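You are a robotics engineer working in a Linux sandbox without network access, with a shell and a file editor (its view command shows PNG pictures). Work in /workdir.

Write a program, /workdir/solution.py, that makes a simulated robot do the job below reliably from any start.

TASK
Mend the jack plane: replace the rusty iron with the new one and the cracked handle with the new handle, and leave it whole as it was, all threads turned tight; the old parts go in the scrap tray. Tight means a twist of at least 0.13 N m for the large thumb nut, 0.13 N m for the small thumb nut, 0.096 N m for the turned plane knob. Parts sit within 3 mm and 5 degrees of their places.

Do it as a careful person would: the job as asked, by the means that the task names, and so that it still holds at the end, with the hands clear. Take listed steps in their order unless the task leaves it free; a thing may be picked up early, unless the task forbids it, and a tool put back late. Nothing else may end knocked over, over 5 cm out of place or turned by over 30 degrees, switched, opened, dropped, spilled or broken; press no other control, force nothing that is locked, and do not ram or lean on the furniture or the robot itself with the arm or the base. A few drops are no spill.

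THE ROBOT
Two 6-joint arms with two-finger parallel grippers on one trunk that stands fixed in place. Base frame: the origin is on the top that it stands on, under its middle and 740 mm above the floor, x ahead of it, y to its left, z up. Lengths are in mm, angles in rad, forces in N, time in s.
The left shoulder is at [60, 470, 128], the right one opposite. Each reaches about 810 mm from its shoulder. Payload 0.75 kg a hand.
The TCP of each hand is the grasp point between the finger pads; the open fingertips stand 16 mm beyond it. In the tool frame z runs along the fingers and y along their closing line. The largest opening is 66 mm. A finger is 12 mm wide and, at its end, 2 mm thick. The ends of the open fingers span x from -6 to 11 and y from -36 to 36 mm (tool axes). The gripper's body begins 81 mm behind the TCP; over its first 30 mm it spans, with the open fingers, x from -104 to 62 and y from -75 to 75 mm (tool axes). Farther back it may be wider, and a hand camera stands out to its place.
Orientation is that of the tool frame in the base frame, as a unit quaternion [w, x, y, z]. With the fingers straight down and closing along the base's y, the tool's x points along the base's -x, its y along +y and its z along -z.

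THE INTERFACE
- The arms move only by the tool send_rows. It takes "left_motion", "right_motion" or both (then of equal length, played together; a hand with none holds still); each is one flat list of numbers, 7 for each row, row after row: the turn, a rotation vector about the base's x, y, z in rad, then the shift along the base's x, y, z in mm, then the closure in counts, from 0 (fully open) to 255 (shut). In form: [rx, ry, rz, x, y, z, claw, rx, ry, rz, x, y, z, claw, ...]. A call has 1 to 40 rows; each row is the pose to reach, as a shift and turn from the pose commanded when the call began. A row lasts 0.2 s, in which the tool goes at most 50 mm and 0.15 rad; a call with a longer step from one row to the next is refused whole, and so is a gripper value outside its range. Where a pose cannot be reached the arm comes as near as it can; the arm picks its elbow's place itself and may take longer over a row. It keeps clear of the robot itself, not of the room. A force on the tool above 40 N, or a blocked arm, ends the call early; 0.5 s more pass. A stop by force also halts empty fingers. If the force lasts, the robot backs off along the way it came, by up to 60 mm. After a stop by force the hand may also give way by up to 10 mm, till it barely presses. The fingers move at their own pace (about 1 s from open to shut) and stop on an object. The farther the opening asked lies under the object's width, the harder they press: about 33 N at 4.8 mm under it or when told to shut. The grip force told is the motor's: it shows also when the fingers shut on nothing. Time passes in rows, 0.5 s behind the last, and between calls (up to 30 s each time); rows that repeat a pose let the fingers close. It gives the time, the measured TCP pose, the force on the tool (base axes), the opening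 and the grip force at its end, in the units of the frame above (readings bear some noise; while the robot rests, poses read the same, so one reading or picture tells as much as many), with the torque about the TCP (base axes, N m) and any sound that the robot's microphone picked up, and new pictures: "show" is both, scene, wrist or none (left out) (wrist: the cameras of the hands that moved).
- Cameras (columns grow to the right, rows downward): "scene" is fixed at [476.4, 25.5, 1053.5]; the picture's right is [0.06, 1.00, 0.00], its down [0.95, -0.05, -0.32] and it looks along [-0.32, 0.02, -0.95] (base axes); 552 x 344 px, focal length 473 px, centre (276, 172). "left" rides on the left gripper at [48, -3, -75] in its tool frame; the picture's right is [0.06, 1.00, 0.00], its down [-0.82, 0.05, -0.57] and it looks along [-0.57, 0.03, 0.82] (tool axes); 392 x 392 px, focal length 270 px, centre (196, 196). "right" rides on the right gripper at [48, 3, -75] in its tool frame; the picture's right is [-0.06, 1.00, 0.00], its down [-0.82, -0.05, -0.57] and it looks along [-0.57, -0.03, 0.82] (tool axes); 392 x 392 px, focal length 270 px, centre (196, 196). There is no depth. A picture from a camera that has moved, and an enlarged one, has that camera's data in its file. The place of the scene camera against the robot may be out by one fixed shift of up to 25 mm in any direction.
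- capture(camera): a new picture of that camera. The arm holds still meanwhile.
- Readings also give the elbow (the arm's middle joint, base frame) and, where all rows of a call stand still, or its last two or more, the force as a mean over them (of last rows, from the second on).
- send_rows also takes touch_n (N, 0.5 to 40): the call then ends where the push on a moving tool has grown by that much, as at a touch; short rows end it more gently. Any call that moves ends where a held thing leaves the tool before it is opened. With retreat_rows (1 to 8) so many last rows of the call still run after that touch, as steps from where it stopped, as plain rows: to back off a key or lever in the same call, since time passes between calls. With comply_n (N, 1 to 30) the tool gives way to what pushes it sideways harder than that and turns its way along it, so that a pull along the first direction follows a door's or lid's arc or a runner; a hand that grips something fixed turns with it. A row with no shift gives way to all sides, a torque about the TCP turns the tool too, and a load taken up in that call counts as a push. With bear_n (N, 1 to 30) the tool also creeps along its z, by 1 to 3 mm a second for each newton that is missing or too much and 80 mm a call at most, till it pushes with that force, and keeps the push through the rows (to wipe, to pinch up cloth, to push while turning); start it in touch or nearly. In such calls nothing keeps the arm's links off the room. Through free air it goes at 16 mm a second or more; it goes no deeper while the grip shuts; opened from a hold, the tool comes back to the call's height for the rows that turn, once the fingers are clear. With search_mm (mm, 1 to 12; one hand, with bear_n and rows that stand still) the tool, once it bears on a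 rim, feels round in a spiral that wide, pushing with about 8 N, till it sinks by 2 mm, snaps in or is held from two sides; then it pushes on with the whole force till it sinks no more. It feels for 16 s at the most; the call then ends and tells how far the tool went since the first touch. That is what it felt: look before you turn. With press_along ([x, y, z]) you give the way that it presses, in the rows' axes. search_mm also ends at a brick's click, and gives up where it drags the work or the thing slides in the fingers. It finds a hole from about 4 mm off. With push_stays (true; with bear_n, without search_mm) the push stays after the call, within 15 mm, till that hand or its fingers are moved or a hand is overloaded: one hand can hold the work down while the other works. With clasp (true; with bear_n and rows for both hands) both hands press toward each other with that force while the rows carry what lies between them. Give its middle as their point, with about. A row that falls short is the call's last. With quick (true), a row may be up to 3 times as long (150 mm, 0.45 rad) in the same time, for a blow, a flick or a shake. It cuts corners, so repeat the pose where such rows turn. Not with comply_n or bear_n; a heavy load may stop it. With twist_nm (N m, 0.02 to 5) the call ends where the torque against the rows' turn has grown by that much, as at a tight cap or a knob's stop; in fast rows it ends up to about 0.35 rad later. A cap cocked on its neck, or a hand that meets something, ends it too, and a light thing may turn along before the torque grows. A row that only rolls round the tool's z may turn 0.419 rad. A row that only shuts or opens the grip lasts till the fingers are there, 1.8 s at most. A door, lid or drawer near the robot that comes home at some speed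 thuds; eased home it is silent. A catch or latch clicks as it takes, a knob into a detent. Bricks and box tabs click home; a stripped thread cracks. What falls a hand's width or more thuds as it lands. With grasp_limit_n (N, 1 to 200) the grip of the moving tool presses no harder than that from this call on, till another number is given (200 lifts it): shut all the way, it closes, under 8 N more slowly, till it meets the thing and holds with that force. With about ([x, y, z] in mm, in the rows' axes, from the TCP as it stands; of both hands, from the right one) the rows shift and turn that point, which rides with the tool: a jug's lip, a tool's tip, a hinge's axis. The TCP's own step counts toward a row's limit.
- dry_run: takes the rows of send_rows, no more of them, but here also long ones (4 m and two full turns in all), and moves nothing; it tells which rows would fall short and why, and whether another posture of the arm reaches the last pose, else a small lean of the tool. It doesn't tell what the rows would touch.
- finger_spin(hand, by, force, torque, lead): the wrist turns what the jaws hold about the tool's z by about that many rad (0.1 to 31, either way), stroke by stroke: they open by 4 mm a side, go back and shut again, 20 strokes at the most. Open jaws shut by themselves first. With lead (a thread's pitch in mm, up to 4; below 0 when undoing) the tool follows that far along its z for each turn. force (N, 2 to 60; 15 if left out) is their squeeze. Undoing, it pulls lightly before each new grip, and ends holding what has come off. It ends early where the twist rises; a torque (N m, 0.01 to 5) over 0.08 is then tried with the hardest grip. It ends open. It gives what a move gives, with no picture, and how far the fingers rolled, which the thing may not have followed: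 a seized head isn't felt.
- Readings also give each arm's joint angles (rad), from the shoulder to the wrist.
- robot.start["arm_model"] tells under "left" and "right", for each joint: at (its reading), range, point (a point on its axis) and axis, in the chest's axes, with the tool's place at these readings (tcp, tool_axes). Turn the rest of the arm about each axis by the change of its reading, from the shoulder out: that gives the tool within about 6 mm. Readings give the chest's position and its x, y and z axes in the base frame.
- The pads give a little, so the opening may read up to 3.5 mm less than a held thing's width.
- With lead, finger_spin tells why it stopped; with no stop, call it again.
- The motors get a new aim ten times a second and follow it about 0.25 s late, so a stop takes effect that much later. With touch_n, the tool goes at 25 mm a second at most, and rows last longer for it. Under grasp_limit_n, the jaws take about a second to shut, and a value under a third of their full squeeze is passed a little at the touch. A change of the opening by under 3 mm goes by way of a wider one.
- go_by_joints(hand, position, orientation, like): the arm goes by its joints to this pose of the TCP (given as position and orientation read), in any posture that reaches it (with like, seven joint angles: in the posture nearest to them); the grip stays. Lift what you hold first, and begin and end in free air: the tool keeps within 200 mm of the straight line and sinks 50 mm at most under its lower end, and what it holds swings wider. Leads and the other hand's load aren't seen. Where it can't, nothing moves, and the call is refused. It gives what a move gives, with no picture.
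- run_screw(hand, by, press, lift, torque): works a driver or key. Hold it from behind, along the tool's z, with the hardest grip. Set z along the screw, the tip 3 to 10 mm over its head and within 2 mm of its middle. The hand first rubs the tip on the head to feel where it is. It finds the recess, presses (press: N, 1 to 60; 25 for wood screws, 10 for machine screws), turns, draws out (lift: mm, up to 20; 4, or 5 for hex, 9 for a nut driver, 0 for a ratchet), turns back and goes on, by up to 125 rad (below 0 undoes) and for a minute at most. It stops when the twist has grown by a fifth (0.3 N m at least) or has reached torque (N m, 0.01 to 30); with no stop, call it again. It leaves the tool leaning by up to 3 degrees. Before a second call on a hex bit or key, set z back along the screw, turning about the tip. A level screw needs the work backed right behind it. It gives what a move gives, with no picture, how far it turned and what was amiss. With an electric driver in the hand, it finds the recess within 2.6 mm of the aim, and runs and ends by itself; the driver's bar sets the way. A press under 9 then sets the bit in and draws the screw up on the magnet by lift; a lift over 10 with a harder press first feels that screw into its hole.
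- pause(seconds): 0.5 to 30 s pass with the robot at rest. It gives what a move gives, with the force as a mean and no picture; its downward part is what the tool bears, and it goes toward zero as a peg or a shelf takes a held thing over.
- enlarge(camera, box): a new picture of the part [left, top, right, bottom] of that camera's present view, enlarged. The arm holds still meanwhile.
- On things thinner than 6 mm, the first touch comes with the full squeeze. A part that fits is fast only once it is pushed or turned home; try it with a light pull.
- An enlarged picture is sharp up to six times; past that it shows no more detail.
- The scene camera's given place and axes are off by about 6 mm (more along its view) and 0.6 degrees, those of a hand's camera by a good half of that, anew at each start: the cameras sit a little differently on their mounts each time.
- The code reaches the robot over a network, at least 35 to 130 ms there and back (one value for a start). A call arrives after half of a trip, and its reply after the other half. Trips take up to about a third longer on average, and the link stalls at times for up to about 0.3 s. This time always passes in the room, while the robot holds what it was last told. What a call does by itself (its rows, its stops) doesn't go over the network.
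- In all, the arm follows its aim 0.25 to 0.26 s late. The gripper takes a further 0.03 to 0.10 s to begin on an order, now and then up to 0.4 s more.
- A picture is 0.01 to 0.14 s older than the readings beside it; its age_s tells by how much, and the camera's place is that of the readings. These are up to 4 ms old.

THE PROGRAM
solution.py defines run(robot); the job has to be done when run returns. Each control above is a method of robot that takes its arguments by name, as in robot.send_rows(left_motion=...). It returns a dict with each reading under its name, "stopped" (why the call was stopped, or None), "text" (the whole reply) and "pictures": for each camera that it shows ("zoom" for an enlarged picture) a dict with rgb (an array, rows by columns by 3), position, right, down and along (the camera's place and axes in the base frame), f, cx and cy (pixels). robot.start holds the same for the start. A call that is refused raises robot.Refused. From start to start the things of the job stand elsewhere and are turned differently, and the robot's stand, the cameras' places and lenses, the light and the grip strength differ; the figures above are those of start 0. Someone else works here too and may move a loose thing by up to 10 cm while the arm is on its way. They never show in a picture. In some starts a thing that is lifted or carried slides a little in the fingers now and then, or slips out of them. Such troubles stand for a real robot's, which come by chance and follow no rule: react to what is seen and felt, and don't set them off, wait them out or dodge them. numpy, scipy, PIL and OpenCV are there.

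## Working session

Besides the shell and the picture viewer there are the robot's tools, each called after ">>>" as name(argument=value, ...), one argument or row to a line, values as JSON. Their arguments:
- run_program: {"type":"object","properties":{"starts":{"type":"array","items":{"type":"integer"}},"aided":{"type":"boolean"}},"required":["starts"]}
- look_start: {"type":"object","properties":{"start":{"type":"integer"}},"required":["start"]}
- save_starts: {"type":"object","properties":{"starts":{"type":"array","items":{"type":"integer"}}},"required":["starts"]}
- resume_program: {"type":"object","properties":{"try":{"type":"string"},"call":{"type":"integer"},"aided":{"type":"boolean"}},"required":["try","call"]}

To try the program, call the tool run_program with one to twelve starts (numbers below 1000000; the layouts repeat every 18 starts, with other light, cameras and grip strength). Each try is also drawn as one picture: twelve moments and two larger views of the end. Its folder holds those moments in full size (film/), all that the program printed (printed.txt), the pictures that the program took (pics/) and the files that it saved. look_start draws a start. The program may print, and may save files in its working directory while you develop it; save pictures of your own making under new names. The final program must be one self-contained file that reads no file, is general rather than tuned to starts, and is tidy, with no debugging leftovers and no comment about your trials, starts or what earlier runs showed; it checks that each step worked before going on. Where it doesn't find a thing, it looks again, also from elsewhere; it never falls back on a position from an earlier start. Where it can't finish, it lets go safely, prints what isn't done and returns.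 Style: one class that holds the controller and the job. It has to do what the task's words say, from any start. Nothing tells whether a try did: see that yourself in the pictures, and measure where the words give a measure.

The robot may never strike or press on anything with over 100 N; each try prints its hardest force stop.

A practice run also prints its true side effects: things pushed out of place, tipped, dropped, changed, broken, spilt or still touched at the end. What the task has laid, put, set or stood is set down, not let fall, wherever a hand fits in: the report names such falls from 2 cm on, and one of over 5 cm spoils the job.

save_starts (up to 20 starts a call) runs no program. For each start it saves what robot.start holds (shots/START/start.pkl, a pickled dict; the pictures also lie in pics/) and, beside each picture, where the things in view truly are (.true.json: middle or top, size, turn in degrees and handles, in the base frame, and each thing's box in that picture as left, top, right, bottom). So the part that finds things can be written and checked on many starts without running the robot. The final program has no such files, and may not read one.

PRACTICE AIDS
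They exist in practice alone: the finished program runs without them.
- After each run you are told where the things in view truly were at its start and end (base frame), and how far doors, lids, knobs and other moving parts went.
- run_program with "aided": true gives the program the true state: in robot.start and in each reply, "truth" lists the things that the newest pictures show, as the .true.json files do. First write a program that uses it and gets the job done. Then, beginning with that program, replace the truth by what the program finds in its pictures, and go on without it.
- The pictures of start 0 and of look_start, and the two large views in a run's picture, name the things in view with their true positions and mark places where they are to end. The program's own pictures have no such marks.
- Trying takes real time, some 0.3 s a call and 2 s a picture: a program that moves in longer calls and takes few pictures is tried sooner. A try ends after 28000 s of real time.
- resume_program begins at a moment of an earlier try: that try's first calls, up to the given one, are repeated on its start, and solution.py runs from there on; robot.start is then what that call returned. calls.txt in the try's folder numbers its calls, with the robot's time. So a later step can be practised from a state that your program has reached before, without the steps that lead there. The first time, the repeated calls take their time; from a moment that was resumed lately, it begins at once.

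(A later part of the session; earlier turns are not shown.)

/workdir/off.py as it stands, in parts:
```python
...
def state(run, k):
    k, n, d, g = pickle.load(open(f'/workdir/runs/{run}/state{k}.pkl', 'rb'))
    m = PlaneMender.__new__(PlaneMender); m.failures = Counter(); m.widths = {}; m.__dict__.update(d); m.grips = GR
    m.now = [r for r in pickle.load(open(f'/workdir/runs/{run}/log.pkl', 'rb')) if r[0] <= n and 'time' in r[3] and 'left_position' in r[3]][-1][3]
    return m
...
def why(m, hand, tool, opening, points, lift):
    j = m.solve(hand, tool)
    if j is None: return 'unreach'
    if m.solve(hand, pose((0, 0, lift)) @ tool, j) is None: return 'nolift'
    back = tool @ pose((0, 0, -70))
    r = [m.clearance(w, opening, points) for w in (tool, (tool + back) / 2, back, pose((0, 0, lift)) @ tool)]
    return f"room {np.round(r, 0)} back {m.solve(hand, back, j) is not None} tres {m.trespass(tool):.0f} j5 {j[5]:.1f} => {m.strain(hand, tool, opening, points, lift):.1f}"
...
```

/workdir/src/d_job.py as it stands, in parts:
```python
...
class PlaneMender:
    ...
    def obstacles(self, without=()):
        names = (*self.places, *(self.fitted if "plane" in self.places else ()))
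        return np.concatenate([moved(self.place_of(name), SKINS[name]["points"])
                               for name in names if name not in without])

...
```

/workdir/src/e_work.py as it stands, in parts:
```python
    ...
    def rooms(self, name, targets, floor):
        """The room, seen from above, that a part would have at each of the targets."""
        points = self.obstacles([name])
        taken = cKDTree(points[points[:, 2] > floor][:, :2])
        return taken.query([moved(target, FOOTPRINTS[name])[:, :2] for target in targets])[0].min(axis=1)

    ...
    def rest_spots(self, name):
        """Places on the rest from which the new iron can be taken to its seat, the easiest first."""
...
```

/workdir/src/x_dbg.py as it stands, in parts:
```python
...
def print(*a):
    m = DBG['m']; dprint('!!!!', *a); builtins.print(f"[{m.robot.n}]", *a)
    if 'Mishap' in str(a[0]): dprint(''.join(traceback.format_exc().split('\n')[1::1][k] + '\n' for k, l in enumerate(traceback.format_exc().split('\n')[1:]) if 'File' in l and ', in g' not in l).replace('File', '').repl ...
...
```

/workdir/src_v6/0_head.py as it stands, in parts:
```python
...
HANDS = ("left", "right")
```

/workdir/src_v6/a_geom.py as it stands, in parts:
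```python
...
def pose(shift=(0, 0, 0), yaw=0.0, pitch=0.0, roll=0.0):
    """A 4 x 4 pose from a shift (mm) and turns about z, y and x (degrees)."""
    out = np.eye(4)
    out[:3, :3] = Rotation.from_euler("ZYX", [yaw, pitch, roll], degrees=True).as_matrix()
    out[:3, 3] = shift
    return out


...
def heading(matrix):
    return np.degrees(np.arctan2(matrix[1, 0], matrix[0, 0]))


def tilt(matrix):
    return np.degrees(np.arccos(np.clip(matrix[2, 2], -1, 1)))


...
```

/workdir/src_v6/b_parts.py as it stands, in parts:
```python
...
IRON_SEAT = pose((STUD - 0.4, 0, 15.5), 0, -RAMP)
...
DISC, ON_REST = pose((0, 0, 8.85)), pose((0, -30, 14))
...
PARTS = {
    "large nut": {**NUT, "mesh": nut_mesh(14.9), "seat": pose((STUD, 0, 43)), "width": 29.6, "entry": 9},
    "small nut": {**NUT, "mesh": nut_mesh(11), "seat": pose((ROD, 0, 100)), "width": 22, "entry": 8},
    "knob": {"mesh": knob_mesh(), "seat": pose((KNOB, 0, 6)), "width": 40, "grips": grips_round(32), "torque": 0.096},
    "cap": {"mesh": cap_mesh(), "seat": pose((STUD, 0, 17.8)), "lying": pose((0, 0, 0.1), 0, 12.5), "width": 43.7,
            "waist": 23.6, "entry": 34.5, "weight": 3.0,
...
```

>>> run_program(
  starts=[245,246,248,250,187,209,210,214],
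  aided=true,
)

```text
start 245: the program ran to its end; ended at 660 s after 283 calls; force stops 0; side effects: none; picture: runs/055_start245/film.png
truly, at the start (base frame, mm): jack plane middle [150.0, 79.0, 54.0], turned 78.0 degrees; new iron middle [183.0, 350.0, 14.0], turned 108.0 degrees; lever cap middle [145.0, 57.0, 26.0], turned 78.0 degrees; new handle middle [20.0, 242.0, 47.0], turned -101.0 degrees; turned plane knob middle [125.0, -39.0, 32.0], turned 78.0 degrees; large thumb nut middle [147.0, 63.0, 50.0], turned 78.0 degrees; small thumb nut middle [171.0, 174.0, 107.0], turned 78.0 degrees; rusty iron middle [147.0, 62.0, 16.0], turned 78.0 degrees; cracked handle middle [171.0, 174.0, 53.0], turned 78.0 degrees; scrap top [160.0, -230.0, 4.0], turned 90.0 degrees; iron rest middle [155.0, 341.0, 6.0], turned 108.0 degrees; scrap tray middle [160.0, -230.0, 14.0], turned 90.0 degrees
truly, at the end (base frame, mm): jack plane middle [150.0, 80.0, 54.0], turned 78.0 degrees; new iron middle [147.0, 63.0, 16.0], turned 78.0 degrees; lever cap middle [48.0, 129.0, 9.0], turned 1.0 degrees; new handle middle [20.0, 242.0, 47.0], turned -101.0 degrees; turned plane knob middle [124.0, -37.0, 32.0], turned 78.0 degrees; large thumb nut middle [236.0, 55.0, 7.0], turned -176.0 degrees; small thumb nut middle [171.0, 176.0, 107.0], turned 78.0 degrees; rusty iron middle [204.0, -230.0, 6.0], turned 90.0 degrees; cracked handle middle [171.0, 176.0, 53.0], turned 78.0 degrees; scrap top [160.0, -230.0, 4.0], turned 90.0 degrees; iron rest middle [155.0, 341.0, 6.0], turned 108.0 degrees; scrap tray middle [160.0, -230.0, 14.0], turned 90.0 degrees
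[283] The plane is mended.

start 246: the program ran to its end; ended at 791 s after 334 calls; force stops 0; side effects: none; picture: runs/055_start246/film.png
truly, at the start (base frame, mm): jack plane middle [114.0, -17.0, 54.0], turned 82.0 degrees; new iron middle [115.0, 311.0, 14.0], turned 84.0 degrees; lever cap middle [111.0, -40.0, 26.0], turned 82.0 degrees; new handle middle [-5.0, 156.0, 47.0], turned -178.0 degrees; turned plane knob middle [97.0, -136.0, 32.0], turned 82.0 degrees; large thumb nut middle [112.0, -33.0, 50.0], turned 82.0 degrees; small thumb nut middle [128.0, 80.0, 107.0], turned 82.0 degrees; rusty iron middle [112.0, -34.0, 16.0], turned 82.0 degrees; cracked handle middle [128.0, 80.0, 53.0], turned 82.0 degrees; scrap top [160.0, -280.0, 4.0], turned 90.0 degrees; scrap tray middle [160.0, -280.0, 14.0], turned 90.0 degrees; iron rest middle [85.0, 314.0, 6.0], turned 84.0 degrees
truly, at the end (base frame, mm): jack plane middle [114.0, -21.0, 54.0], turned 82.0 degrees; new iron middle [112.0, -39.0, 16.0], turned 82.0 degrees; lever cap middle [234.0, 34.0, 9.0], turned -89.0 degrees; new handle middle [-5.0, 156.0, 47.0], turned -178.0 degrees; turned plane knob middle [97.0, -140.0, 32.0], turned 82.0 degrees; large thumb nut middle [198.0, -68.0, 7.0], turned 33.0 degrees; small thumb nut middle [128.0, 76.0, 107.0], turned 82.0 degrees; rusty iron middle [208.0, -276.0, 6.0], turned 90.0 degrees; cracked handle middle [128.0, 76.0, 53.0], turned 82.0 degrees; scrap top [160.0, -280.0, 4.0], turned 90.0 degrees; scrap tray middle [160.0, -280.0, 14.0], turned 90.0 degrees; iron rest middle [85.0, 314.0, 6.0], turned 84.0 degrees
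[235] Mishap: the new iron is not where it was.
[334] The plane is mended.

start 248: the program ran to its end; ended at 659 s after 287 calls; force stops 0; side effects: none; picture: runs/055_start248/film.png
truly, at the start (base frame, mm): jack plane middle [109.0, 36.0, 54.0], turned 99.0 degrees; new iron middle [103.0, 286.0, 14.0], turned 112.0 degrees; lever cap middle [113.0, 14.0, 26.0], turned 99.0 degrees; new handle middle [240.0, 95.0, 47.0], turned 114.0 degrees; turned plane knob middle [128.0, -82.0, 32.0], turned 99.0 degrees; large thumb nut middle [112.0, 20.0, 50.0], turned 99.0 degrees; small thumb nut middle [94.0, 133.0, 107.0], turned 99.0 degrees; rusty iron middle [112.0, 20.0, 16.0], turned 99.0 degrees; cracked handle middle [94.0, 133.0, 53.0], turned 99.0 degrees; scrap top [160.0, -230.0, 4.0], turned 90.0 degrees; scrap tray middle [160.0, -230.0, 14.0], turned 90.0 degrees; iron rest middle [76.0, 274.0, 6.0], turned 112.0 degrees
truly, at the end (base frame, mm): jack plane middle [110.0, 35.0, 54.0], turned 99.0 degrees; new iron middle [113.0, 18.0, 16.0], turned 100.0 degrees; lever cap middle [231.0, 204.0, 9.0], turned 179.0 degrees; new handle middle [240.0, 95.0, 47.0], turned 114.0 degrees; turned plane knob middle [129.0, -84.0, 32.0], turned 99.0 degrees; large thumb nut middle [205.0, 6.0, 7.0], turned 83.0 degrees; small thumb nut middle [94.0, 132.0, 107.0], turned 99.0 degrees; rusty iron middle [220.0, -229.0, 6.0], turned 90.0 degrees; cracked handle middle [94.0, 132.0, 53.0], turned 99.0 degrees; scrap top [160.0, -230.0, 4.0], turned 90.0 degrees; scrap tray middle [160.0, -230.0, 14.0], turned 90.0 degrees; iron rest middle [75.0, 274.0, 6.0], turned 113.0 degrees
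[287] The plane is mended.

start 250: the program ran to its end; ended at 649 s after 281 calls; force stops 0; side effects: none; picture: runs/055_start250/film.png
truly, at the start (base frame, mm): jack plane middle [198.0, -7.0, 54.0], turned 97.0 degrees; new iron middle [208.0, 346.0, 14.0], turned 106.0 degrees; lever cap middle [201.0, -29.0, 26.0], turned 97.0 degrees; new handle middle [57.0, 128.0, 47.0], turned -160.0 degrees; turned plane knob middle [214.0, -126.0, 32.0], turned 97.0 degrees; large thumb nut middle [200.0, -23.0, 50.0], turned 97.0 degrees; small thumb nut middle [185.0, 90.0, 107.0], turned 97.0 degrees; rusty iron middle [200.0, -23.0, 16.0], turned 97.0 degrees; cracked handle middle [185.0, 90.0, 53.0], turned 97.0 degrees; scrap top [210.0, -280.0, 4.0], turned 90.0 degrees; scrap tray middle [210.0, -280.0, 14.0], turned 90.0 degrees; iron rest middle [180.0, 337.0, 6.0], turned 106.0 degrees
truly, at the end (base frame, mm): jack plane middle [198.0, -9.0, 54.0], turned 97.0 degrees; new iron middle [200.0, -26.0, 16.0], turned 97.0 degrees; lever cap middle [116.0, -114.0, 9.0], turned -90.0 degrees; new handle middle [57.0, 128.0, 47.0], turned -160.0 degrees; turned plane knob middle [213.0, -128.0, 32.0], turned 97.0 degrees; large thumb nut middle [296.0, -22.0, 7.0], turned 62.0 degrees; small thumb nut middle [186.0, 88.0, 107.0], turned 97.0 degrees; rusty iron middle [256.0, -283.0, 6.0], turned 90.0 degrees; cracked handle middle [186.0, 88.0, 53.0], turned 97.0 degrees; scrap top [211.0, -280.0, 4.0], turned 90.0 degrees; iron rest middle [180.0, 337.0, 6.0], turned 106.0 degrees; scrap tray middle [211.0, -280.0, 14.0], turned 90.0 degrees
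[281] The plane is mended.

start 187: the program ran to its end; ended at 607 s after 270 calls; force stops 0; side effects: none; picture: runs/055_start187/film.png
truly, at the start (base frame, mm): jack plane middle [111.0, -23.0, 54.0], turned -94.0 degrees; new iron middle [36.0, -264.0, 14.0], turned -114.0 degrees; lever cap middle [113.0, -1.0, 26.0], turned -94.0 degrees; new handle middle [208.0, -319.0, 47.0], turned 31.0 degrees; turned plane knob middle [120.0, 96.0, 32.0], turned -94.0 degrees; large thumb nut middle [113.0, -7.0, 50.0], turned -94.0 degrees; small thumb nut middle [104.0, -121.0, 107.0], turned -94.0 degrees; rusty iron middle [113.0, -7.0, 16.0], turned -94.0 degrees; cracked handle middle [104.0, -121.0, 53.0], turned -94.0 degrees; scrap top [40.0, 230.0, 4.0], turned -90.0 degrees; plane leaflet middle [333.0, 23.0, 133.0], turned -90.0 degrees; iron rest middle [63.0, -277.0, 6.0], turned -114.0 degrees; scrap tray middle [40.0, 230.0, 14.0], turned -90.0 degrees
truly, at the end (base frame, mm): jack plane middle [111.0, -23.0, 54.0], turned -94.0 degrees; new iron middle [113.0, -6.0, 16.0], turned -94.0 degrees; lever cap middle [186.0, -220.0, 9.0], turned 136.0 degrees; new handle middle [208.0, -319.0, 47.0], turned 31.0 degrees; turned plane knob middle [119.0, 96.0, 32.0], turned -94.0 degrees; large thumb nut middle [179.0, -42.0, 7.0], turned 65.0 degrees; small thumb nut middle [104.0, -121.0, 107.0], turned -94.0 degrees; rusty iron middle [-20.0, 231.0, 6.0], turned -90.0 degrees; cracked handle middle [104.0, -121.0, 53.0], turned -94.0 degrees; scrap top [40.0, 230.0, 4.0], turned -90.0 degrees; iron rest middle [63.0, -277.0, 6.0], turned -114.0 degrees
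[270] The plane is mended.

start 209: the program ran to its end; ended at 795 s after 326 calls; force stops 0; side effects: none; picture: runs/055_start209/film.png
truly, at the start (base frame, mm): jack plane middle [150.0, 79.0, 54.0], turned 78.0 degrees; new iron middle [183.0, 350.0, 14.0], turned 108.0 degrees; lever cap middle [145.0, 57.0, 26.0], turned 78.0 degrees; new handle middle [20.0, 242.0, 47.0], turned -101.0 degrees; turned plane knob middle [125.0, -39.0, 32.0], turned 78.0 degrees; large thumb nut middle [147.0, 63.0, 50.0], turned 78.0 degrees; small thumb nut middle [171.0, 174.0, 107.0], turned 78.0 degrees; rusty iron middle [147.0, 62.0, 16.0], turned 78.0 degrees; cracked handle middle [171.0, 174.0, 53.0], turned 78.0 degrees; scrap top [160.0, -230.0, 4.0], turned 90.0 degrees; iron rest middle [154.0, 341.0, 6.0], turned 108.0 degrees; scrap tray middle [160.0, -230.0, 14.0], turned 90.0 degrees
truly, at the end (base frame, mm): jack plane middle [149.0, 82.0, 54.0], turned 77.0 degrees; new iron middle [145.0, 65.0, 16.0], turned 77.0 degrees; lever cap middle [73.0, 149.0, 9.0], turned 90.0 degrees; new handle middle [20.0, 242.0, 47.0], turned -101.0 degrees; turned plane knob middle [123.0, -35.0, 32.0], turned 77.0 degrees; large thumb nut middle [235.0, 56.0, 7.0], turned -42.0 degrees; small thumb nut middle [171.0, 177.0, 107.0], turned 77.0 degrees; rusty iron middle [221.0, -228.0, 6.0], turned 90.0 degrees; cracked handle middle [171.0, 177.0, 53.0], turned 77.0 degrees; scrap top [160.0, -230.0, 4.0], turned 90.0 degrees; iron rest middle [154.0, 341.0, 6.0], turned 108.0 degrees; scrap tray middle [160.0, -230.0, 14.0], turned 90.0 degrees
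[230] Mishap: the new iron is not where it was.
[326] The plane is mended.

start 210: the program ran to its end; ended at 676 s after 273 calls; force stops 0; side effects: none; picture: runs/055_start210/film.png
truly, at the start (base frame, mm): jack plane middle [114.0, -17.0, 54.0], turned 82.0 degrees; new iron middle [115.0, 311.0, 14.0], turned 84.0 degrees; lever cap middle [111.0, -40.0, 26.0], turned 82.0 degrees; new handle middle [-5.0, 156.0, 47.0], turned -178.0 degrees; turned plane knob middle [97.0, -136.0, 32.0], turned 82.0 degrees; large thumb nut middle [112.0, -33.0, 50.0], turned 82.0 degrees; small thumb nut middle [128.0, 80.0, 107.0], turned 82.0 degrees; rusty iron middle [112.0, -34.0, 16.0], turned 82.0 degrees; cracked handle middle [128.0, 80.0, 53.0], turned 82.0 degrees; scrap top [160.0, -280.0, 4.0], turned 90.0 degrees; scrap tray middle [160.0, -280.0, 14.0], turned 90.0 degrees; iron rest middle [85.0, 314.0, 6.0], turned 84.0 degrees
truly, at the end (base frame, mm): jack plane middle [114.0, -19.0, 54.0], turned 81.0 degrees; new iron middle [111.0, -35.0, 16.0], turned 81.0 degrees; lever cap middle [235.0, 36.0, 9.0], turned -135.0 degrees; new handle middle [-5.0, 156.0, 47.0], turned -178.0 degrees; turned plane knob middle [96.0, -138.0, 32.0], turned 81.0 degrees; large thumb nut middle [193.0, -66.0, 7.0], turned 167.0 degrees; small thumb nut middle [128.0, 78.0, 107.0], turned 81.0 degrees; rusty iron middle [162.0, -262.0, 6.0], turned 0.0 degrees; cracked handle middle [128.0, 78.0, 53.0], turned 81.0 degrees; scrap top [160.0, -280.0, 4.0], turned 90.0 degrees; scrap tray middle [160.0, -280.0, 14.0], turned 90.0 degrees; iron rest middle [85.0, 314.0, 6.0], turned 84.0 degrees
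[273] The plane is mended.

start 214: the program ran to its end; ended at 709 s after 310 calls; force stops 0; side effects: none; picture: runs/055_start214/film.png
truly, at the start (base frame, mm): jack plane middle [198.0, -7.0, 54.0], turned 97.0 degrees; new iron middle [209.0, 346.0, 14.0], turned 106.0 degrees; lever cap middle [201.0, -29.0, 26.0], turned 97.0 degrees; new handle middle [58.0, 128.0, 47.0], turned -160.0 degrees; turned plane knob middle [214.0, -126.0, 32.0], turned 97.0 degrees; large thumb nut middle [200.0, -23.0, 50.0], turned 97.0 degrees; small thumb nut middle [185.0, 90.0, 107.0], turned 97.0 degrees; rusty iron middle [200.0, -23.0, 16.0], turned 97.0 degrees; cracked handle middle [185.0, 90.0, 53.0], turned 97.0 degrees; scrap top [210.0, -280.0, 4.0], turned 90.0 degrees; scrap tray middle [210.0, -280.0, 14.0], turned 90.0 degrees; iron rest middle [180.0, 337.0, 6.0], turned 106.0 degrees
truly, at the end (base frame, mm): jack plane middle [197.0, -7.0, 54.0], turned 97.0 degrees; new iron middle [199.0, -24.0, 16.0], turned 97.0 degrees; lever cap middle [115.0, -117.0, 9.0], turned -90.0 degrees; new handle middle [58.0, 128.0, 47.0], turned -160.0 degrees; turned plane knob middle [212.0, -126.0, 32.0], turned 97.0 degrees; large thumb nut middle [296.0, -48.0, 7.0], turned 17.0 degrees; small thumb nut middle [185.0, 91.0, 107.0], turned 97.0 degrees; rusty iron middle [257.0, -282.0, 6.0], turned 91.0 degrees; cracked handle middle [185.0, 91.0, 53.0], turned 97.0 degrees; scrap top [210.0, -280.0, 4.0], turned 90.0 degrees; iron rest middle [180.0, 337.0, 6.0], turned 106.0 degrees; scrap tray middle [210.0, -280.0, 14.0], turned 90.0 degrees
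[310] The plane is mended.
```

```bash
cd /workdir; for s in 245 246 248 250 187 209 210 214; do echo == $s; awk '/==== 6/,0' runs/055_start$s/log.txt | grep -E "REST|\] pick|\] close|Mishap|plan new|STOP" | cut -c1-200; done; awk '/==== 6/,/Mishap/' runs/055_start246/log.txt | tail -22 | cut -c1-220;  awk '/==== 6/,/Mishap/' runs/055_start209/log.txt | tail -22 | cut -c1-220
```

```text
== 245
[205-205 t519] plan new iron None
[205-205 t519] plan new iron None
REST SPOTS 0 [159.2 340.9   0. ] y107.1 t0.0 plan False
[205-205 t519] plan new iron None
[205-205 t519] plan new iron None
[205-205 t519] plan new iron left tool tilt 0 -> [260. 255.   2.] y90.0 t0.0
[216-217 t549] close left new iron w 46.7 G 33.1
[216-217 t549] close left new iron F [-0.2, 0.3, -0.3] tipz 7.0
[205-221 t556] pick left new iron tips [-0.3 -0.  -6.9] planned [ 0.  0. -6.] swing [ 1.1  0.7 -0.1]
[232-232 t575] plan new iron left tool tilt 0 -> [151.2  62.2  15.6] y77.1 t12.0
[243-244 t593] close left new iron w 46.4 G 32.7
[243-244 t593] close left new iron F [-4.7, 3.0, 18.0] tipz -0.1
[232-248 t600] pick left new iron tips [49.3  0.1 -1.9] planned [47.5  0.  -1.2] swing [ 0.3  0.  -0.2]
== 246
[200-200 t509] plan new iron None
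[200-200 t509] plan new iron None
REST SPOTS 0 [ 89.9 315.8   0. ] y83.9 t0.0 plan False
[200-200 t509] plan new iron None
[200-200 t509] plan new iron None
[200-200 t509] plan new iron left tool tilt 15 -> [140. 205.   2.] y180.0 t0.0
[212-213 t543] close left new iron w 46.8 G 32.5
[212-213 t543] close left new iron F [0.7, 1.2, 0.0] tipz 8.3
[200-217 t549] pick left new iron tips [-0.8 -0.1 -5.8] planned [ 0.  0. -6.] swing [0.3 0.1 0.1]
[229-229 t579] plan new iron left tool tilt 0 -> [113.9 -39.7  15.5] y81.1 t12.0
!!!! Mishap: the new iron is not where it was.
[256-256 t648] plan new iron None
[256-256 t648] plan new iron None
REST SPOTS 0 [ 89.7 315.9  -0. ] y-96.2 t0.0 plan False
[256-256 t648] plan new iron None
[256-256 t648] plan new iron left tool tilt 0 -> [220. 180.   2.] y-45.0 t0.0
[267-268 t670] close left new iron w 46.8 G 33.2
[267-268 t670] close left new iron F [-1.4, 3.0, 18.4] tipz 0.7
[256-272 t677] pick left new iron tips [47.1 -0.  -1.2] planned [47.5  0.  -1.2] swing [-0.4  0.5 -0.2]
[283-283 t700] plan new iron left tool tilt 0 -> [113.8 -39.7  15.5] y81.1 t12.0
[292-293 t714] close left new iron w 46.1 G 32.4
[292-293 t714] close left new iron F [-3.5, 3.8, 6.9] tipz 0.8
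[283-297 t721] pick left new iron tips [47.5 -0.2 -1.1] planned [47.5  0.  -1.2] swing [0.8 0.2 0.3]
== 248
[215-215 t522] plan new iron None
[215-215 t522] plan new iron left tool tilt 0 -> [ 74.  257.1  14. ] y-59.3 t0.0
REST SPOTS 7 [ 70.9 271.9  -0. ] y112.7 t0.0 plan True
[215-215 t522] plan new iron None
[215-215 t522] plan new iron left tool tilt 12 -> [220. 330.   2.] y45.0 t0.0
[223-224 t546] close left new iron w 46.5 G 31.3
[223-224 t546] close left new iron F [0.5, 2.3, 22.1] tipz 12.7
[215-228 t554] pick left new iron tips [43.9  0.1 -0.6] planned [47.5  0.  -6. ] swing [ 0.1  0.  -0.4]
[239-239 t574] plan new iron left tool tilt 0 -> [106.6  16.5  15.7] y99.3 t11.9
[249-250 t591] close left new iron w 46.5 G 30.8
[249-250 t591] close left new iron F [-3.1, 1.2, 7.7] tipz 0.1
[239-254 t598] pick left new iron tips [48.  -0.4 -1.8] planned [47.5  0.  -1.2] swing [-1.1  2.4  0.5]
== 250
[205-205 t504] plan new iron None
[205-205 t504] plan new iron left tool tilt 0 -> [204.2 336.9  14. ] y-81.6 t0.0
REST SPOTS 2 [180.9 345.5  -0. ] y106.4 t0.0 plan True
[205-205 t504] plan new iron None
[205-205 t504] plan new iron None
[205-205 t504] plan new iron left tool tilt 0 -> [220. 230.   2.] y180.0 t0.0
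[218-219 t537] close left new iron w 46.9 G 33.1
[218-219 t537] close left new iron F [-0.1, 0.1, -0.6] tipz 8.7
[205-223 t544] pick left new iron tips [ 0.7  0.  -5.1] planned [ 0.  0. -6.] swing [0.3 0.2 0.3]
[234-234 t566] plan new iron left tool tilt 0 -> [204.2 -23.2  15.6] y97.0 t11.9
[245-246 t584] close left new iron w 46.5 G 32.7
[245-246 t584] close left new iron F [-2.1, 1.2, 6.0] tipz 0.3
[234-250 t591] pick left new iron tips [49.3  0.4 -2.7] planned [47.5  0.  -1.2] swing [ 0.9  0.7 -0.4]
== 187
[219-219 t513] plan new iron right tool tilt 0 -> [112.2  -6.5  15.6] y-93.9 t12.0
[230-231 t538] close right new iron w 46.4 G 33.0
[230-231 t538] close right new iron F [-0.4, 1.4, -0.2] tipz 8.3
[219-235 t545] pick right new iron tips [47.4 -0.1 -5.2] planned [47.5  0.  -6. ] swing [ 0.4 -0.3  0. ]
== 209
[197-197 t521] plan new iron None
[197-197 t521] plan new iron None
REST SPOTS 0 [160.2 339.2   0. ] y107.3 t0.0 plan False
[197-197 t521] plan new iron None
[197-197 t521] plan new iron None
[197-197 t521] plan new iron left tool tilt 15 -> [280. 205.   2.] y-90.0 t0.0
[207-208 t553] close left new iron w 46.7 G 32.6
[207-208 t553] close left new iron F [-0.4, -1.1, 0.3] tipz 7.8
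[197-212 t560] pick left new iron tips [-0.1 -0.1 -6. ] planned [ 0.  0. -6.] swing [-0.1  3.9 -0.1]
[224-224 t587] plan new iron left tool tilt 0 -> [151.5  62.6  15.5] y76.9 t11.9
!!!! Mishap: the new iron is not where it was.
[251-251 t652] plan new iron None
[251-251 t652] plan new iron None
REST SPOTS 0 [162.  338.5  -0. ] y-73.0 t0.0 plan False
[251-251 t652] plan new iron None
[251-251 t652] plan new iron left tool tilt 0 -> [280. 155.   2.] y90.0 t0.0
[260-261 t673] close left new iron w 46.4 G 32.5
[260-261 t673] close left new iron F [-2.5, 4.0, 8.7] tipz 0.1
[251-265 t681] pick left new iron tips [48.5 -0.4 -1.6] planned [47.5  0.  -1.2] swing [ 1.  -0.9  0.5]
[277-277 t710] plan new iron left tool tilt 0 -> [151.4  62.6  15.5] y76.9 t11.9
[291-292 t732] close left new iron w 46.5 G 32.9
[291-292 t732] close left new iron F [-3.9, 4.1, 7.4] tipz 0.2
[277-296 t740] pick left new iron tips [46.8  0.3 -1.4] planned [47.5  0.  -1.2] swing [-1.5 -3.  -0.7]
== 210
[204-204 t525] plan new iron None
[204-204 t525] plan new iron None
REST SPOTS 0 [ 89.8 314.7   0. ] y84.1 t0.0 plan False
[204-204 t525] plan new iron None
[204-204 t525] plan new iron None
[204-204 t525] plan new iron left tool tilt 15 -> [140. 205.   2.] y180.0 t0.0
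[214-215 t553] close left new iron w 46.5 G 32.8
[214-215 t553] close left new iron F [1.4, -0.5, -0.1] tipz 8.5
[204-219 t560] pick left new iron tips [-0.7 -0.1 -5.6] planned [ 0.  0. -6.] swing [-0.1 -0.1  0.1]
[231-231 t590] plan new iron left tool tilt 0 -> [116.8 -39.2  15.5] y80.7 t11.9
[242-243 t617] close left new iron w 46.5 G 32.7
[242-243 t617] close left new iron F [0.4, 1.7, 6.7] tipz 0.1
[231-247 t624] pick left new iron tips [48.3  0.2 -1.6] planned [47.5  0.  -1.2] swing [ 1.3 -0.2 -0.1]
== 214
[209-209 t518] plan new iron None
[209-209 t518] plan new iron left tool tilt 0 -> [205.4 337.6  14. ] y-81.4 t0.0
REST SPOTS 2 [182.1 346.2  -0. ] y106.6 t0.0 plan True
[209-209 t518] plan new iron None
[209-209 t518] plan new iron None
[209-209 t518] plan new iron left tool tilt 0 -> [260. 205.   2.] y135.0 t0.0
[224-225 t555] close left new iron w 46.6 G 32.5
[224-225 t555] close left new iron F [-0.5, -0.7, 0.5] tipz 7.8
[209-229 t563] pick left new iron tips [ 0.5  0.  -6.2] planned [ 0.  0. -6.] swing [0.3 0.1 0.2]
[241-241 t584] plan new iron left tool tilt 0 -> [206.1 -23.9  15.6] y97.0 t12.0
[249-250 t600] close left new iron w 46.7 G 32.9
[249-250 t600] close left new iron F [-2.7, 1.1, 15.4] tipz 0.6
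[241-254 t608] pick left new iron tips [47.1  0.7 -1.7] planned [47.5  0.  -1.2] swing [ 0.9 -0.4 -0.4]
   fit o069 inspect  share 0.91 step [ 0.1 -0.1  0.2] [ 0.1 -0.4  0. ]
[200-217 t549] pick left new iron tips [-0.8 -0.1 -5.8] planned [ 0.  0. -6.] swing [0.3 0.1 0.1]
[217-219 t564] travel left at [142. 205.  65.] miss [-0.4 -0.2  0. ] [ 1.3 -1.   0.9] F [-0.9, 1.4, -2.1] w 46.8
   fit o070 inspect  share 0.81 step [-1.   0.2  0.2] [ 0.2  0.1 -0.1]
   fit o071 inspect  share 0.82 step [-2.2  0.3  0.1] [ 0.2  0.2 -0. ]
[220-221 t568] glide left at [142. 205.  30.] miss [ 0.1 -0.  -0.2] [ 0.6  1.2 -0.9] F [0.7, -1.8, -2.1] w 46.8
[221-221 t568] settle left at [142. 205.  30.] miss [ 0.1 -0.  -0.2] [ 0.6  1.2 -0.9] F [0.7, -1.8, -2.1] w 46.8
[221-222 t569] glide left at [142. 205.  26.] miss [ 0.2 -0.  -0.2] [ 0.2  1.2 -1.8] F [1.0, -1.0, -0.1] w 46.8
[222-223 t571] glide left at [142. 205.  23.] miss [ 0.   0.  -0.3] [ 0.1  0.8 -1.3] F [1.1, -0.4, -0.4] w 46.8
[223-224 t572] glide left at [142. 205.  20.] miss [-0.   0.1 -0.2] [-0.5  1.3 -0.7] F [0.4, -1.0, 0.6] w 46.8
[224-225 t574] glide left at [142. 205.  17.] miss [-0.   0.1 -0.2] [-0.6  1.4 -2. ] F [2.3, 1.3, 14.1] w 46.8
   fit o072 confirm new iron share 0.78 step [0.  0.  0.3] [-0.2  0.4  0.2]
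[228-229 t579] look left new iron new iron [136, 203, 2] -179 0
[229-229 t579] plan new iron left tool tilt 0 -> [113.9 -39.7  15.5] y81.1 t12.0
[230-232 t593] travel left at [ 96. 203.  87.] miss [ 0.2 -0.   0.3] [-0.4  1.8 -1.2] F [-1.4, -1.9, 0.7] w 59.9
   fit o073 confirm new iron share 0.98 step [-0.   0.1 -0. ] [-1.  -0.  -0.9]
[232-233 t593] look left new iron new iron [136, 203, 2] -179 0
[233-234 t595] glide left at [ 97. 203.  52.] miss [0.1 0.1 0.3] [-0.6  1.  -1.9] F [0.6, 2.1, -1.2] w 59.9
[234-234 t595] settle left at [ 97. 203.  52.] miss [0.1 0.1 0.3] [-0.6  1.  -1.9] F [0.6, 2.1, -1.2] w 59.9
   fit o074 confirm new iron share 0.10 step [ 0.1  0.1 -0.3] [-0.2  2.8  0.2]
   fit o075 confirm new iron share 0.10 step [ 0.1  0.1 -0.3] [-0.2  2.8  0.2]
!!!! Mishap: the new iron is not where it was.
   fit o069 inspect  share 0.92 step [0.2 4.1 0.2] [ 0.  -0.2 -0.2]
[197-212 t560] pick left new iron tips [-0.1 -0.1 -6. ] planned [ 0.  0. -6.] swing [-0.1  3.9 -0.1]
[212-214 t572] travel left at [280. 207.  65.] miss [ 0.3 -0.1 -0.2] [ 0.3  0.8 -1.6] F [-0.2, 1.2, -1.8] w 46.7
   fit o070 inspect  share 0.94 step [-0.3  0.  -0.1] [ 0.1 -0.  -0.2]
   fit o071 inspect  share 0.94 step [-0.6 -0.  -0.2] [ 0.1  0.  -0.2]
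[215-216 t575] glide left at [280. 207.  30.] miss [ 0.1 -0.   0.1] [ 0.3  1.  -2.1] F [-1.7, 0.8, -2.0] w 46.7
[216-216 t575] settle left at [280. 207.  30.] miss [ 0.1 -0.   0.1] [ 0.3  1.  -2.1] F [-1.7, 0.8, -2.0] w 46.7
[216-217 t577] glide left at [280. 207.  26.] miss [ 0.1  0.1 -0.2] [-0.8  1.1 -1.2] F [0.9, -0.3, 0.5] w 46.7
[217-218 t578] glide left at [280. 207.  22.] miss [ 0.1  0.2 -0.2] [-0.9  0.4 -1.7] F [-0.4, 0.5, 0.5] w 46.7
[218-219 t580] glide left at [280. 207.  19.] miss [ 0.1  0.2 -0.3] [-1.2  0.5 -1. ] F [1.0, 0.0, -0.4] w 46.7
[219-220 t582] glide left at [280. 207.  16.] miss [ 0.2  0.3 -0.4] [-1.5  0.6 -2.1] F [-0.3, 4.0, 10.8] w 46.7
   fit o072 confirm new iron share 0.97 step [ 0.1 -0.2  0.5] [0.1 0.  1. ]
[223-224 t587] look left new iron new iron [274, 208, 2] -89 0
[224-224 t587] plan new iron left tool tilt 0 -> [151.5  62.6  15.5] y76.9 t11.9
[225-227 t600] travel left at [281. 161.  87.] miss [ 0.2  0.  -0.1] [ 0.6  0.3 -0.3] F [0.2, -0.5, 0.6] w 59.9
   fit o073 confirm new iron share 0.89 step [-0.1  0.1  0.2] [-0.8 -1.  -0.2]
[227-228 t601] look left new iron new iron [274, 208, 2] -89 0
[228-229 t603] glide left at [281. 161.  52.] miss [0.2 0.  0.2] [ 0.5 -0.7 -0.4] F [-0.1, -0.7, -0.2] w 59.9
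[229-229 t603] settle left at [281. 161.  52.] miss [0.2 0.  0.2] [ 0.5 -0.7 -0.4] F [-0.1, -0.7, -0.2] w 59.9
   fit o074 confirm new iron share 0.02 step [-0.  0.  0.] [0.1 0.5 0. ]
   fit o075 confirm new iron share 0.02 step [-0.  0.  0.] [0.1 0.5 0. ]
!!!! Mishap: the new iron is not where it was.
```

```bash
cd /workdir && cat > t_o.py <<'EOF'
from off import *
for run in ('055_start209','045_start209','055_start210','045_start210','055_start245'):
    try: m=state(run,6)
    except Exception as e: print(run,e); continue
    name='new iron'; points, seat = m.obstacles([name]), m.places["plane"] @ IRON_SEAT
    print(run,len(m.rest_spots(name)), m.places['rest'][:3,3], heading(m.places['rest']), tilt(m.places['rest']), [m.arms[h]['elbow room'] for h in HANDS])
    lay=list(product((6, 15), (8, 35), (0, 180, 172, -172)))
    targets = [m.places["rest"] @ ON_REST @ pose((0, y, 0), yaw) @ pose((x, 0, 0)) for x, y, yaw in lay]
    print(m.rooms(name,targets,13))
    for l,t in zip(lay,targets):
        if l[2] and l[0]==15 or l==(6,8,172): print(l,[why(m,'left',t@g,60.4,points,60) for g,c in PARTS[name]['grips'] if c<2])
    print('seat',[why(m,'left',seat@g,60.4,points,75) for g,c in PARTS[name]['grips'] if c<2])
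EOF
python3 t_o.py 2>&1 | cut -c1-330; diff src_v4/e_work.py src_v6/e_work.py | head -80
```

```text
055_start209 0 [160.16 339.18   0.01] 107.25136298875209 0.007396530451614436 [150, 25]
[0.94 0.31 1.55 1.33 0.25 0.95 1.23 1.62 0.87 0.24 1.58 2.93 1.36 1.79 0.85 0.51]
(6, 8, 172) ['room [ 0. 31. 65. 56.] back True tres 0 j5 -0.5 => 8.3', 'room [ 2. 31. 60. 54.] back True tres 0 j5 2.7 => 1.4', 'room [ 2. 26. 48. 50.] back True tres 0 j5 -0.7 => 1.5', 'room [ 1. 11. 25. 29.] back True tres 0 j5 2.4 => 3.9']
(15, 8, 180) ['room [ 8. 31. 55. 52.] back True tres 0 j5 -0.3 => 0.5', 'room [ 8. 31. 62. 56.] back True tres 0 j5 2.8 => 0.7', 'room [ 9. 25. 60. 48.] back True tres 0 j5 -0.5 => 0.7', 'room [ 7. 13. 26. 33.] back True tres 0 j5 2.6 => 0.8']
(15, 8, 172) ['room [-0. 31. 60. 56.] back True tres 0 j5 -0.4 => 10.0', 'room [ 8. 31. 59. 52.] back True tres 0 j5 2.7 => 0.6', 'room [ 9. 25. 56. 48.] back True tres 0 j5 -0.7 => 0.7', 'room [ 7. 16. 30. 34.] back True tres 0 j5 2.4 => 0.8']
(15, 8, -172) ['room [ 8. 31. 47. 44.] back True tres 0 j5 -0.2 => 0.5', 'room [ 8. 31. 54. 52.] back True tres 0 j5 2.9 => 0.8', 'room [ 9. 25. 58. 48.] back True tres 0 j5 -0.4 => 0.7', 'room [ 7. 12. 25. 32.] back True tres 0 j5 2.7 => 0.9']
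(15, 35, 180) ['room [-0. 31. 55. 52.] back True tres 0 j5 -0.2 => 10.0', 'room [ 8. 28. 56. 48.] back True tres 0 j5 2.9 => 0.9', 'room [ 9. 25. 53. 48.] back True tres 0 j5 -0.4 => 0.8', 'room [-1.  5. 18. 23.] back True tres 0 j5 2.8 => 13.3']
(15, 35, 172) ['room [-0. 31. 56. 53.] back True tres 0 j5 -0.3 => 10.0', 'room [ 8. 28. 56. 48.] back True tres 0 j5 2.8 => 0.8', 'room [ 9. 25. 52. 48.] back True tres 0 j5 -0.5 => 0.8', 'room [ 2.  4. 20. 23.] back True tres 0 j5 2.6 => 1.6']
(15, 35, -172) ['room [ 8. 31. 51. 48.] back True tres 0 j5 -0.1 => 0.5', 'room [ 8. 31. 57. 51.] back True tres 0 j5 3.0 => 3.1', 'room [ 9. 25. 54. 48.] back True tres 0 j5 -0.2 => 0.8', 'room [ 1.  6. 17. 25.] back True tres 0 j5 2.9 => 3.3']
seat ['room [ 6. 31. 38. 37.] back True tres 0 j5 2.7 => 0.9', 'room [ 6. 29. 40. 39.] back True tres 0 j5 -0.4 => 0.8', 'room [ 6. 25. 29. 37.] back True tres 0 j5 2.8 => 1.2', 'room [ 6. 26. 29. 35.] back True tres 0 j5 -0.3 => 1.0']
045_start209 0 [188.58 347.22  14.01] 107.41444955734868 0.007953647564325261 [150, 25]
[0.23 0.13 0.21 0.23 0.26 0.34 0.32 0.29 0.26 0.23 0.42 0.17 0.27 0.13 0.36 0.11]
(6, 8, 172) ['room [ 3. 31. 66. 56.] back True tres 0 j5 -0.6 => 0.9', 'room [ 2. 31. 66. 56.] back True tres 0 j5 2.5 => 1.3', 'room [ 2. 26. 61. 50.] back True tres 0 j5 -0.8 => 1.4', 'room [ 1. 26. 54. 50.] back True tres 0 j5 2.3 => 3.8']
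(15, 8, 180) ['room [17. 31. 59. 56.] back True tres 0 j5 -0.4 => 0.4', 'room [15. 31. 64. 56.] back True tres 0 j5 2.7 => 0.5', 'room [15. 25. 60. 48.] back True tres 0 j5 -0.7 => 0.5', 'room [12. 26. 50. 48.] back True tres 0 j5 2.4 => 0.6']
(15, 8, 172) ['room [11. 31. 66. 56.] back True tres 0 j5 -0.6 => 0.5', 'room [ 9. 31. 66. 56.] back True tres 0 j5 2.6 => 0.5', 'room [ 9. 25. 59. 48.] back True tres 0 j5 -0.8 => 0.6', 'room [ 7. 26. 56. 48.] back True tres 0 j5 2.3 => 0.7']
(15, 8, -172) ['room [14. 31. 51. 48.] back True tres 0 j5 -0.3 => 0.4', 'room [11. 31. 53. 51.] back True tres 0 j5 2.8 => 0.7', 'room [12. 25. 58. 48.] back True tres 0 j5 -0.5 => 0.6', 'room [ 9. 26. 46. 48.] back True tres 0 j5 2.6 => 0.6']
(15, 35, 180) ['room [17. 31. 59. 56.] back True tres 0 j5 -0.3 => 0.4', 'room [15. 31. 64. 56.] back True tres 0 j5 2.8 => 0.6', 'room [15. 25. 60. 48.] back True tres 0 j5 -0.5 => 0.6', 'room [12. 22. 36. 41.] back True tres 0 j5 2.6 => 0.7']
(15, 35, 172) ['room [12. 31. 64. 56.] back True tres 0 j5 -0.4 => 0.5', 'room [10. 31. 66. 56.] back True tres 0 j5 2.7 => 0.6', 'room [10. 25. 58. 48.] back True tres 0 j5 -0.7 => 0.7', 'room [ 8. 25. 40. 43.] back True tres 0 j5 2.4 => 0.8']
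(15, 35, -172) ['room [11. 31. 51. 48.] back True tres 0 j5 -0.2 => 0.5', 'room [ 9. 31. 56. 54.] back True tres 0 j5 2.9 => 0.8', 'room [ 9. 25. 58. 48.] back True tres 0 j5 -0.4 => 0.7', 'room [ 7. 21. 34. 41.] back True tres 0 j5 2.7 => 0.9']
seat ['room [ 6. 31. 38. 37.] back True tres 0 j5 2.7 => 0.9', 'room [ 6. 29. 40. 39.] back True tres 0 j5 -0.4 => 0.8', 'room [ 6. 25. 29. 37.] back True tres 0 j5 2.8 => 1.2', 'room [ 6. 26. 29. 35.] back True tres 0 j5 -0.3 => 1.0']
055_start210 0 [ 89.82 314.75   0.01] 84.13924044768765 0.022845115266691064 [150, 25]
[0.61 0.88 1.39 2.01 1.99 0.5  1.28 0.85 0.56 2.8  0.55 2.38 1.75 0.55 1.07 3.43]
(6, 8, 172) ['room [ 3. 31. 62. 56.] back True tres 0 j5 -0.4 => 0.9', 'room [ 2. 31. 52. 47.] back True tres 0 j5 2.7 => 1.5', 'room [ 2. 26. 49. 50.] back True tres 0 j5 -0.7 => 1.5', 'room [-2.  6. 18. 22.] back True tres 0 j5 2.4 => inf']
(15, 8, 180) ['room [ 8. 31. 66. 56.] back True tres 0 j5 -0.3 => 0.5', 'room [ 8. 31. 59. 54.] back True tres 0 j5 2.8 => 0.8', 'room [ 9. 25. 56. 48.] back True tres 0 j5 -0.5 => 0.8', 'room [ 4.  6. 19. 26.] back True tres 0 j5 2.6 => 1.1']
(15, 8, 172) ['room [ 8. 31. 66. 56.] back True tres 0 j5 -0.4 => 0.5', 'room [ 8. 31. 59. 53.] back True tres 0 j5 2.7 => 0.7', 'room [ 9. 25. 54. 48.] back True tres 0 j5 -0.7 => 0.8', 'room [ 5.  9. 22. 26.] back True tres 0 j5 2.5 => 1.0']
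(15, 8, -172) ['room [ 8. 31. 61. 56.] back True tres 0 j5 -0.2 => 0.5', 'room [ 8. 31. 61. 56.] back True tres 0 j5 2.9 => 1.2', 'room [ 9. 25. 56. 48.] back True tres 0 j5 -0.3 => 0.8', 'room [ 4.  9. 18. 25.] back True tres 0 j5 2.8 => 1.2']
(15, 35, 180) ['room [ 8. 31. 66. 56.] back True tres 0 j5 -0.2 => 0.5', 'room [ 8. 31. 54. 49.] back True tres 0 j5 2.9 => 1.5', 'room [ 9. 25. 48. 48.] back True tres 0 j5 -0.3 => 0.8', 'room [-4. -2. 12. 18.] back True tres 0 j5 2.8 => inf']
(15, 35, 172) ['room [ 8. 31. 66. 56.] back True tres 0 j5 -0.3 => 0.6', 'room [ 8. 31. 52. 47.] back True tres 0 j5 2.8 => 0.8', 'room [ 9. 25. 47. 48.] back True tres 0 j5 -0.5 => 0.8', 'room [-5.  1. 11. 19.] back True tres 0 j5 2.7 => inf']
(15, 35, -172) ['room [ 8. 31. 64. 56.] back True tres 0 j5 -0.1 => 0.5', 'room [ 8. 31. 56. 52.] back True tres 0 j5 3.0 => 3.4', 'room [ 9. 25. 50. 48.] back True tres 0 j5 -0.2 => 0.8', 'room [-3.  1. 14. 21.] back True tres 0 j5 3.0 => inf']
seat ['room [ 6. 27. 37. 38.] back True tres 0 j5 2.9 => 1.6', 'room [ 6. 27. 37. 39.] back True tres 0 j5 -0.3 => 1.4', 'room [ 6. 25. 29. 37.] back True tres 0 j5 2.9 => 1.9', 'room [ 6. 26. 29. 35.] back False tres 0 j5 -0.3 => inf']
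045_start210 0 [119.44 312.36  14.01] 84.142481110727 0.01797863618098833 [150, 25]
[0.22 0.13 0.21 0.23 0.27 0.34 0.32 0.3  0.27 0.23 0.41 0.17 0.27 0.13 0.36 0.1 ]
(6, 8, 172) ['room [ 3. 31. 65. 56.] back True tres 0 j5 -0.6 => 0.9', 'room [ 2. 31. 63. 56.] back True tres 0 j5 2.6 => 1.3', 'room [ 2. 26. 55. 50.] back True tres 0 j5 -0.8 => 1.4', 'room [ 1. 26. 44. 44.] back True tres 0 j5 2.3 => 3.9']
(15, 8, 180) ['room [17. 31. 66. 56.] back True tres 0 j5 -0.4 => 0.4', 'room [15. 31. 66. 56.] back True tres 0 j5 2.7 => 0.5', 'room [15. 25. 60. 48.] back True tres 0 j5 -0.7 => 0.6', 'room [12. 26. 42. 45.] back True tres 0 j5 2.5 => 0.7']
(15, 8, 172) ['room [11. 31. 66. 56.] back True tres 0 j5 -0.5 => 0.5', 'room [ 9. 31. 66. 56.] back True tres 0 j5 2.6 => 0.5', 'room [ 9. 25. 59. 48.] back True tres 0 j5 -0.8 => 0.7', 'room [ 7. 26. 47. 48.] back True tres 0 j5 2.3 => 0.8']
(15, 8, -172) ['room [14. 31. 66. 56.] back True tres 0 j5 -0.3 => 0.4', 'room [11. 31. 66. 56.] back True tres 0 j5 2.8 => 0.7', 'room [12. 25. 58. 48.] back True tres 0 j5 -0.5 => 0.6', 'room [ 9. 26. 38. 44.] back True tres 0 j5 2.6 => 0.7']
(15, 35, 180) ['room [17. 31. 66. 56.] back True tres 0 j5 -0.3 => 0.4', 'room [15. 31. 66. 56.] back True tres 0 j5 2.8 => 0.6', 'room [15. 25. 60. 48.] back True tres 0 j5 -0.5 => 0.7', 'room [ 6. 14. 27. 33.] back True tres 0 j5 2.6 => 0.9']
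(15, 35, 172) ['room [12. 31. 66. 56.] back True tres 0 j5 -0.4 => 0.5', 'room [10. 31. 66. 56.] back True tres 0 j5 2.7 => 0.6', 'room [10. 25. 58. 48.] back True tres 0 j5 -0.7 => 0.7', 'room [ 7. 18. 30. 35.] back True tres 0 j5 2.5 => 0.9']
(15, 35, -172) ['room [11. 31. 65. 56.] back True tres 0 j5 -0.2 => 0.5', 'room [ 9. 31. 66. 56.] back True tres 0 j5 2.9 => 0.8', 'room [ 9. 25. 58. 48.] back True tres 0 j5 -0.3 => 0.7', 'room [ 7. 13. 26. 33.] back True tres 0 j5 2.8 => 1.0']
seat ['room [ 6. 27. 38. 38.] back True tres 0 j5 2.9 => 1.6', 'room [ 6. 27. 38. 39.] back True tres 0 j5 -0.3 => 1.4', 'room [ 6. 25. 29. 37.] back True tres 0 j5 2.9 => 1.9', 'room [ 6. 26. 29. 35.] back False tres 0 j5 -0.3 => inf']
055_start245 0 [159.21 340.89   0.03] 107.10800970352742 0.02460928248890915 [150, 25]
[0.95 0.7  1.49 0.62 0.75 1.2  0.9  2.24 0.52 1.83 0.41 3.25 0.91 0.94 1.08 0.55]
(6, 8, 172) ['room [ 0. 31. 63. 56.] back True tres 0 j5 -0.5 => 6.7', 'room [ 2. 31. 59. 53.] back True tres 0 j5 2.7 => 1.4', 'room [ 2. 26. 46. 50.] back True tres 0 j5 -0.7 => 1.5', 'room [ 1.  9. 24. 28.] back True tres 0 j5 2.4 => 3.9']
(15, 8, 180) ['room [ 8. 31. 57. 53.] back True tres 0 j5 -0.3 => 0.5', 'room [ 8. 31. 64. 56.] back True tres 0 j5 2.8 => 0.7', 'room [ 9. 25. 60. 48.] back True tres 0 j5 -0.5 => 0.7', 'room [ 7. 12. 25. 31.] back True tres 0 j5 2.6 => 0.8']
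(15, 8, 172) ['room [-1. 31. 61. 56.] back True tres 0 j5 -0.4 => 10.6', 'room [ 8. 31. 60. 53.] back True tres 0 j5 2.7 => 0.6', 'room [ 9. 25. 54. 48.] back True tres 0 j5 -0.7 => 0.7', 'room [ 7. 15. 29. 33.] back True tres 0 j5 2.4 => 0.8']
(15, 8, -172) ['room [ 8. 31. 49. 46.] back True tres 0 j5 -0.2 => 0.5', 'room [ 8. 31. 56. 54.] back True tres 0 j5 2.9 => 0.9', 'room [ 9. 25. 58. 48.] back True tres 0 j5 -0.4 => 0.7', 'room [ 7. 11. 24. 30.] back True tres 0 j5 2.8 => 1.0']
(15, 35, 180) ['room [-1. 31. 57. 53.] back True tres 0 j5 -0.2 => 10.7', 'room [ 8. 28. 56. 49.] back True tres 0 j5 2.9 => 1.1', 'room [ 9. 25. 51. 48.] back True tres 0 j5 -0.4 => 0.8', 'room [-3.  5. 16. 21.] back True tres 0 j5 2.8 => inf']
(15, 35, 172) ['room [-1. 31. 58. 55.] back True tres 0 j5 -0.3 => 10.7', 'room [ 8. 29. 55. 49.] back True tres 0 j5 2.8 => 0.8', 'room [ 9. 25. 51. 48.] back True tres 0 j5 -0.5 => 0.8', 'room [ 0.  3. 19. 22.] back True tres 0 j5 2.6 => 8.6']
(15, 35, -172) ['room [ 8. 31. 53. 50.] back True tres 0 j5 -0.1 => 0.5', 'room [ 8. 31. 59. 53.] back True tres 0 j5 3.0 => 3.2', 'room [ 9. 25. 52. 48.] back True tres 0 j5 -0.2 => 0.8', 'room [-1.  5. 16. 24.] back True tres 0 j5 2.9 => 13.1']
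seat ['room [ 6. 31. 38. 37.] back True tres 0 j5 2.7 => 0.9', 'room [ 6. 29. 40. 39.] back True tres 0 j5 -0.4 => 0.8', 'room [ 6. 25. 29. 36.] back True tres 0 j5 2.8 => 1.2', 'room [ 6. 26. 29. 35.] back True tres 0 j5 -0.3 => 1.0']
9a10,12
>     def threaded(self, name):
>         return self.on_bolt(name) and self.height(name) < PARTS[name]["entry"]
> 
87c90,92
<         """Places on the bare bench with room round them for a part that rests in that way, the nearest first."""
---
>         """Places on the bare bench with room round them for a part that rests in that way, the nearest first.
> 
>         More room is wanted while a thing is lost, since it may stand anywhere near its last place."""
95c100
<         order = np.argsort(norm(middles - near, axis=1) + 4 * np.maximum(45 - rooms, 0)
---
>         order = np.argsort(norm(middles - near, axis=1) + 4 * np.maximum((130 if self.lost else 45) - rooms, 0)
112c117
<         targets = [self.places["rest"] @ pose((0, y, 0), yaw) @ pose((x, 0, 0))
---
>         targets = [self.places["rest"] @ ON_REST @ pose((0, y, 0), yaw) @ pose((x, 0, 0))
114c119
<         costs = np.array([cost(target) for target in targets])
---
>         costs = np.where(self.rooms(name, targets, 13) > 8, list(map(cost, targets)), np.inf)
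510c515
<         self.look(hand, "plane")
---
>         self.peek(hand, "plane")
563c568,570
<         """Finds again what has been lost; if nothing has, starts afresh with the part that was being worked on."""
---
>         """Finds again what has been lost; if nothing has, starts afresh with the part that was being worked on.
> 
>         A load hides much from the camera, so at every other try it is set down before the search."""
565a573,574
>         if name and self.held and (tries % 2 == 0 or not self.lost):
>             self.lay_out(name, self.place_of(name)[:2, 3])
567,568d575
<             if self.held:
<                 self.lay_out(name, self.place_of(name)[:2, 3])
572c579,583
<         for thing in sorted(self.lost | ({"plane"} if name and tries > 1 else set()), key=lambda thing: thing in PARTS):
---
>         if name and tries > 1:
>             self.lost.add("plane")
>         if "new iron" in self.lost and "rest" in self.places:
>             self.lost.add("rest")
>         for thing in sorted(self.lost, key=("plane", "tray", *PARTS, "rest").index):
588c599
<         """Sets down at a free spot what a hand still holds."""
---
>         """Sets down at a free spot what a hand still holds, unless its bolt runs through it."""
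591c602
<                 if self.on_bolt(name) or self.move(name, self.spots(name, self.tool(hand)[:2, 3], rest)):
---
>                 if self.threaded(name) or self.move(name, self.spots(name, self.tool(hand)[:2, 3], rest)):
600a612
>             self.back_off()
```

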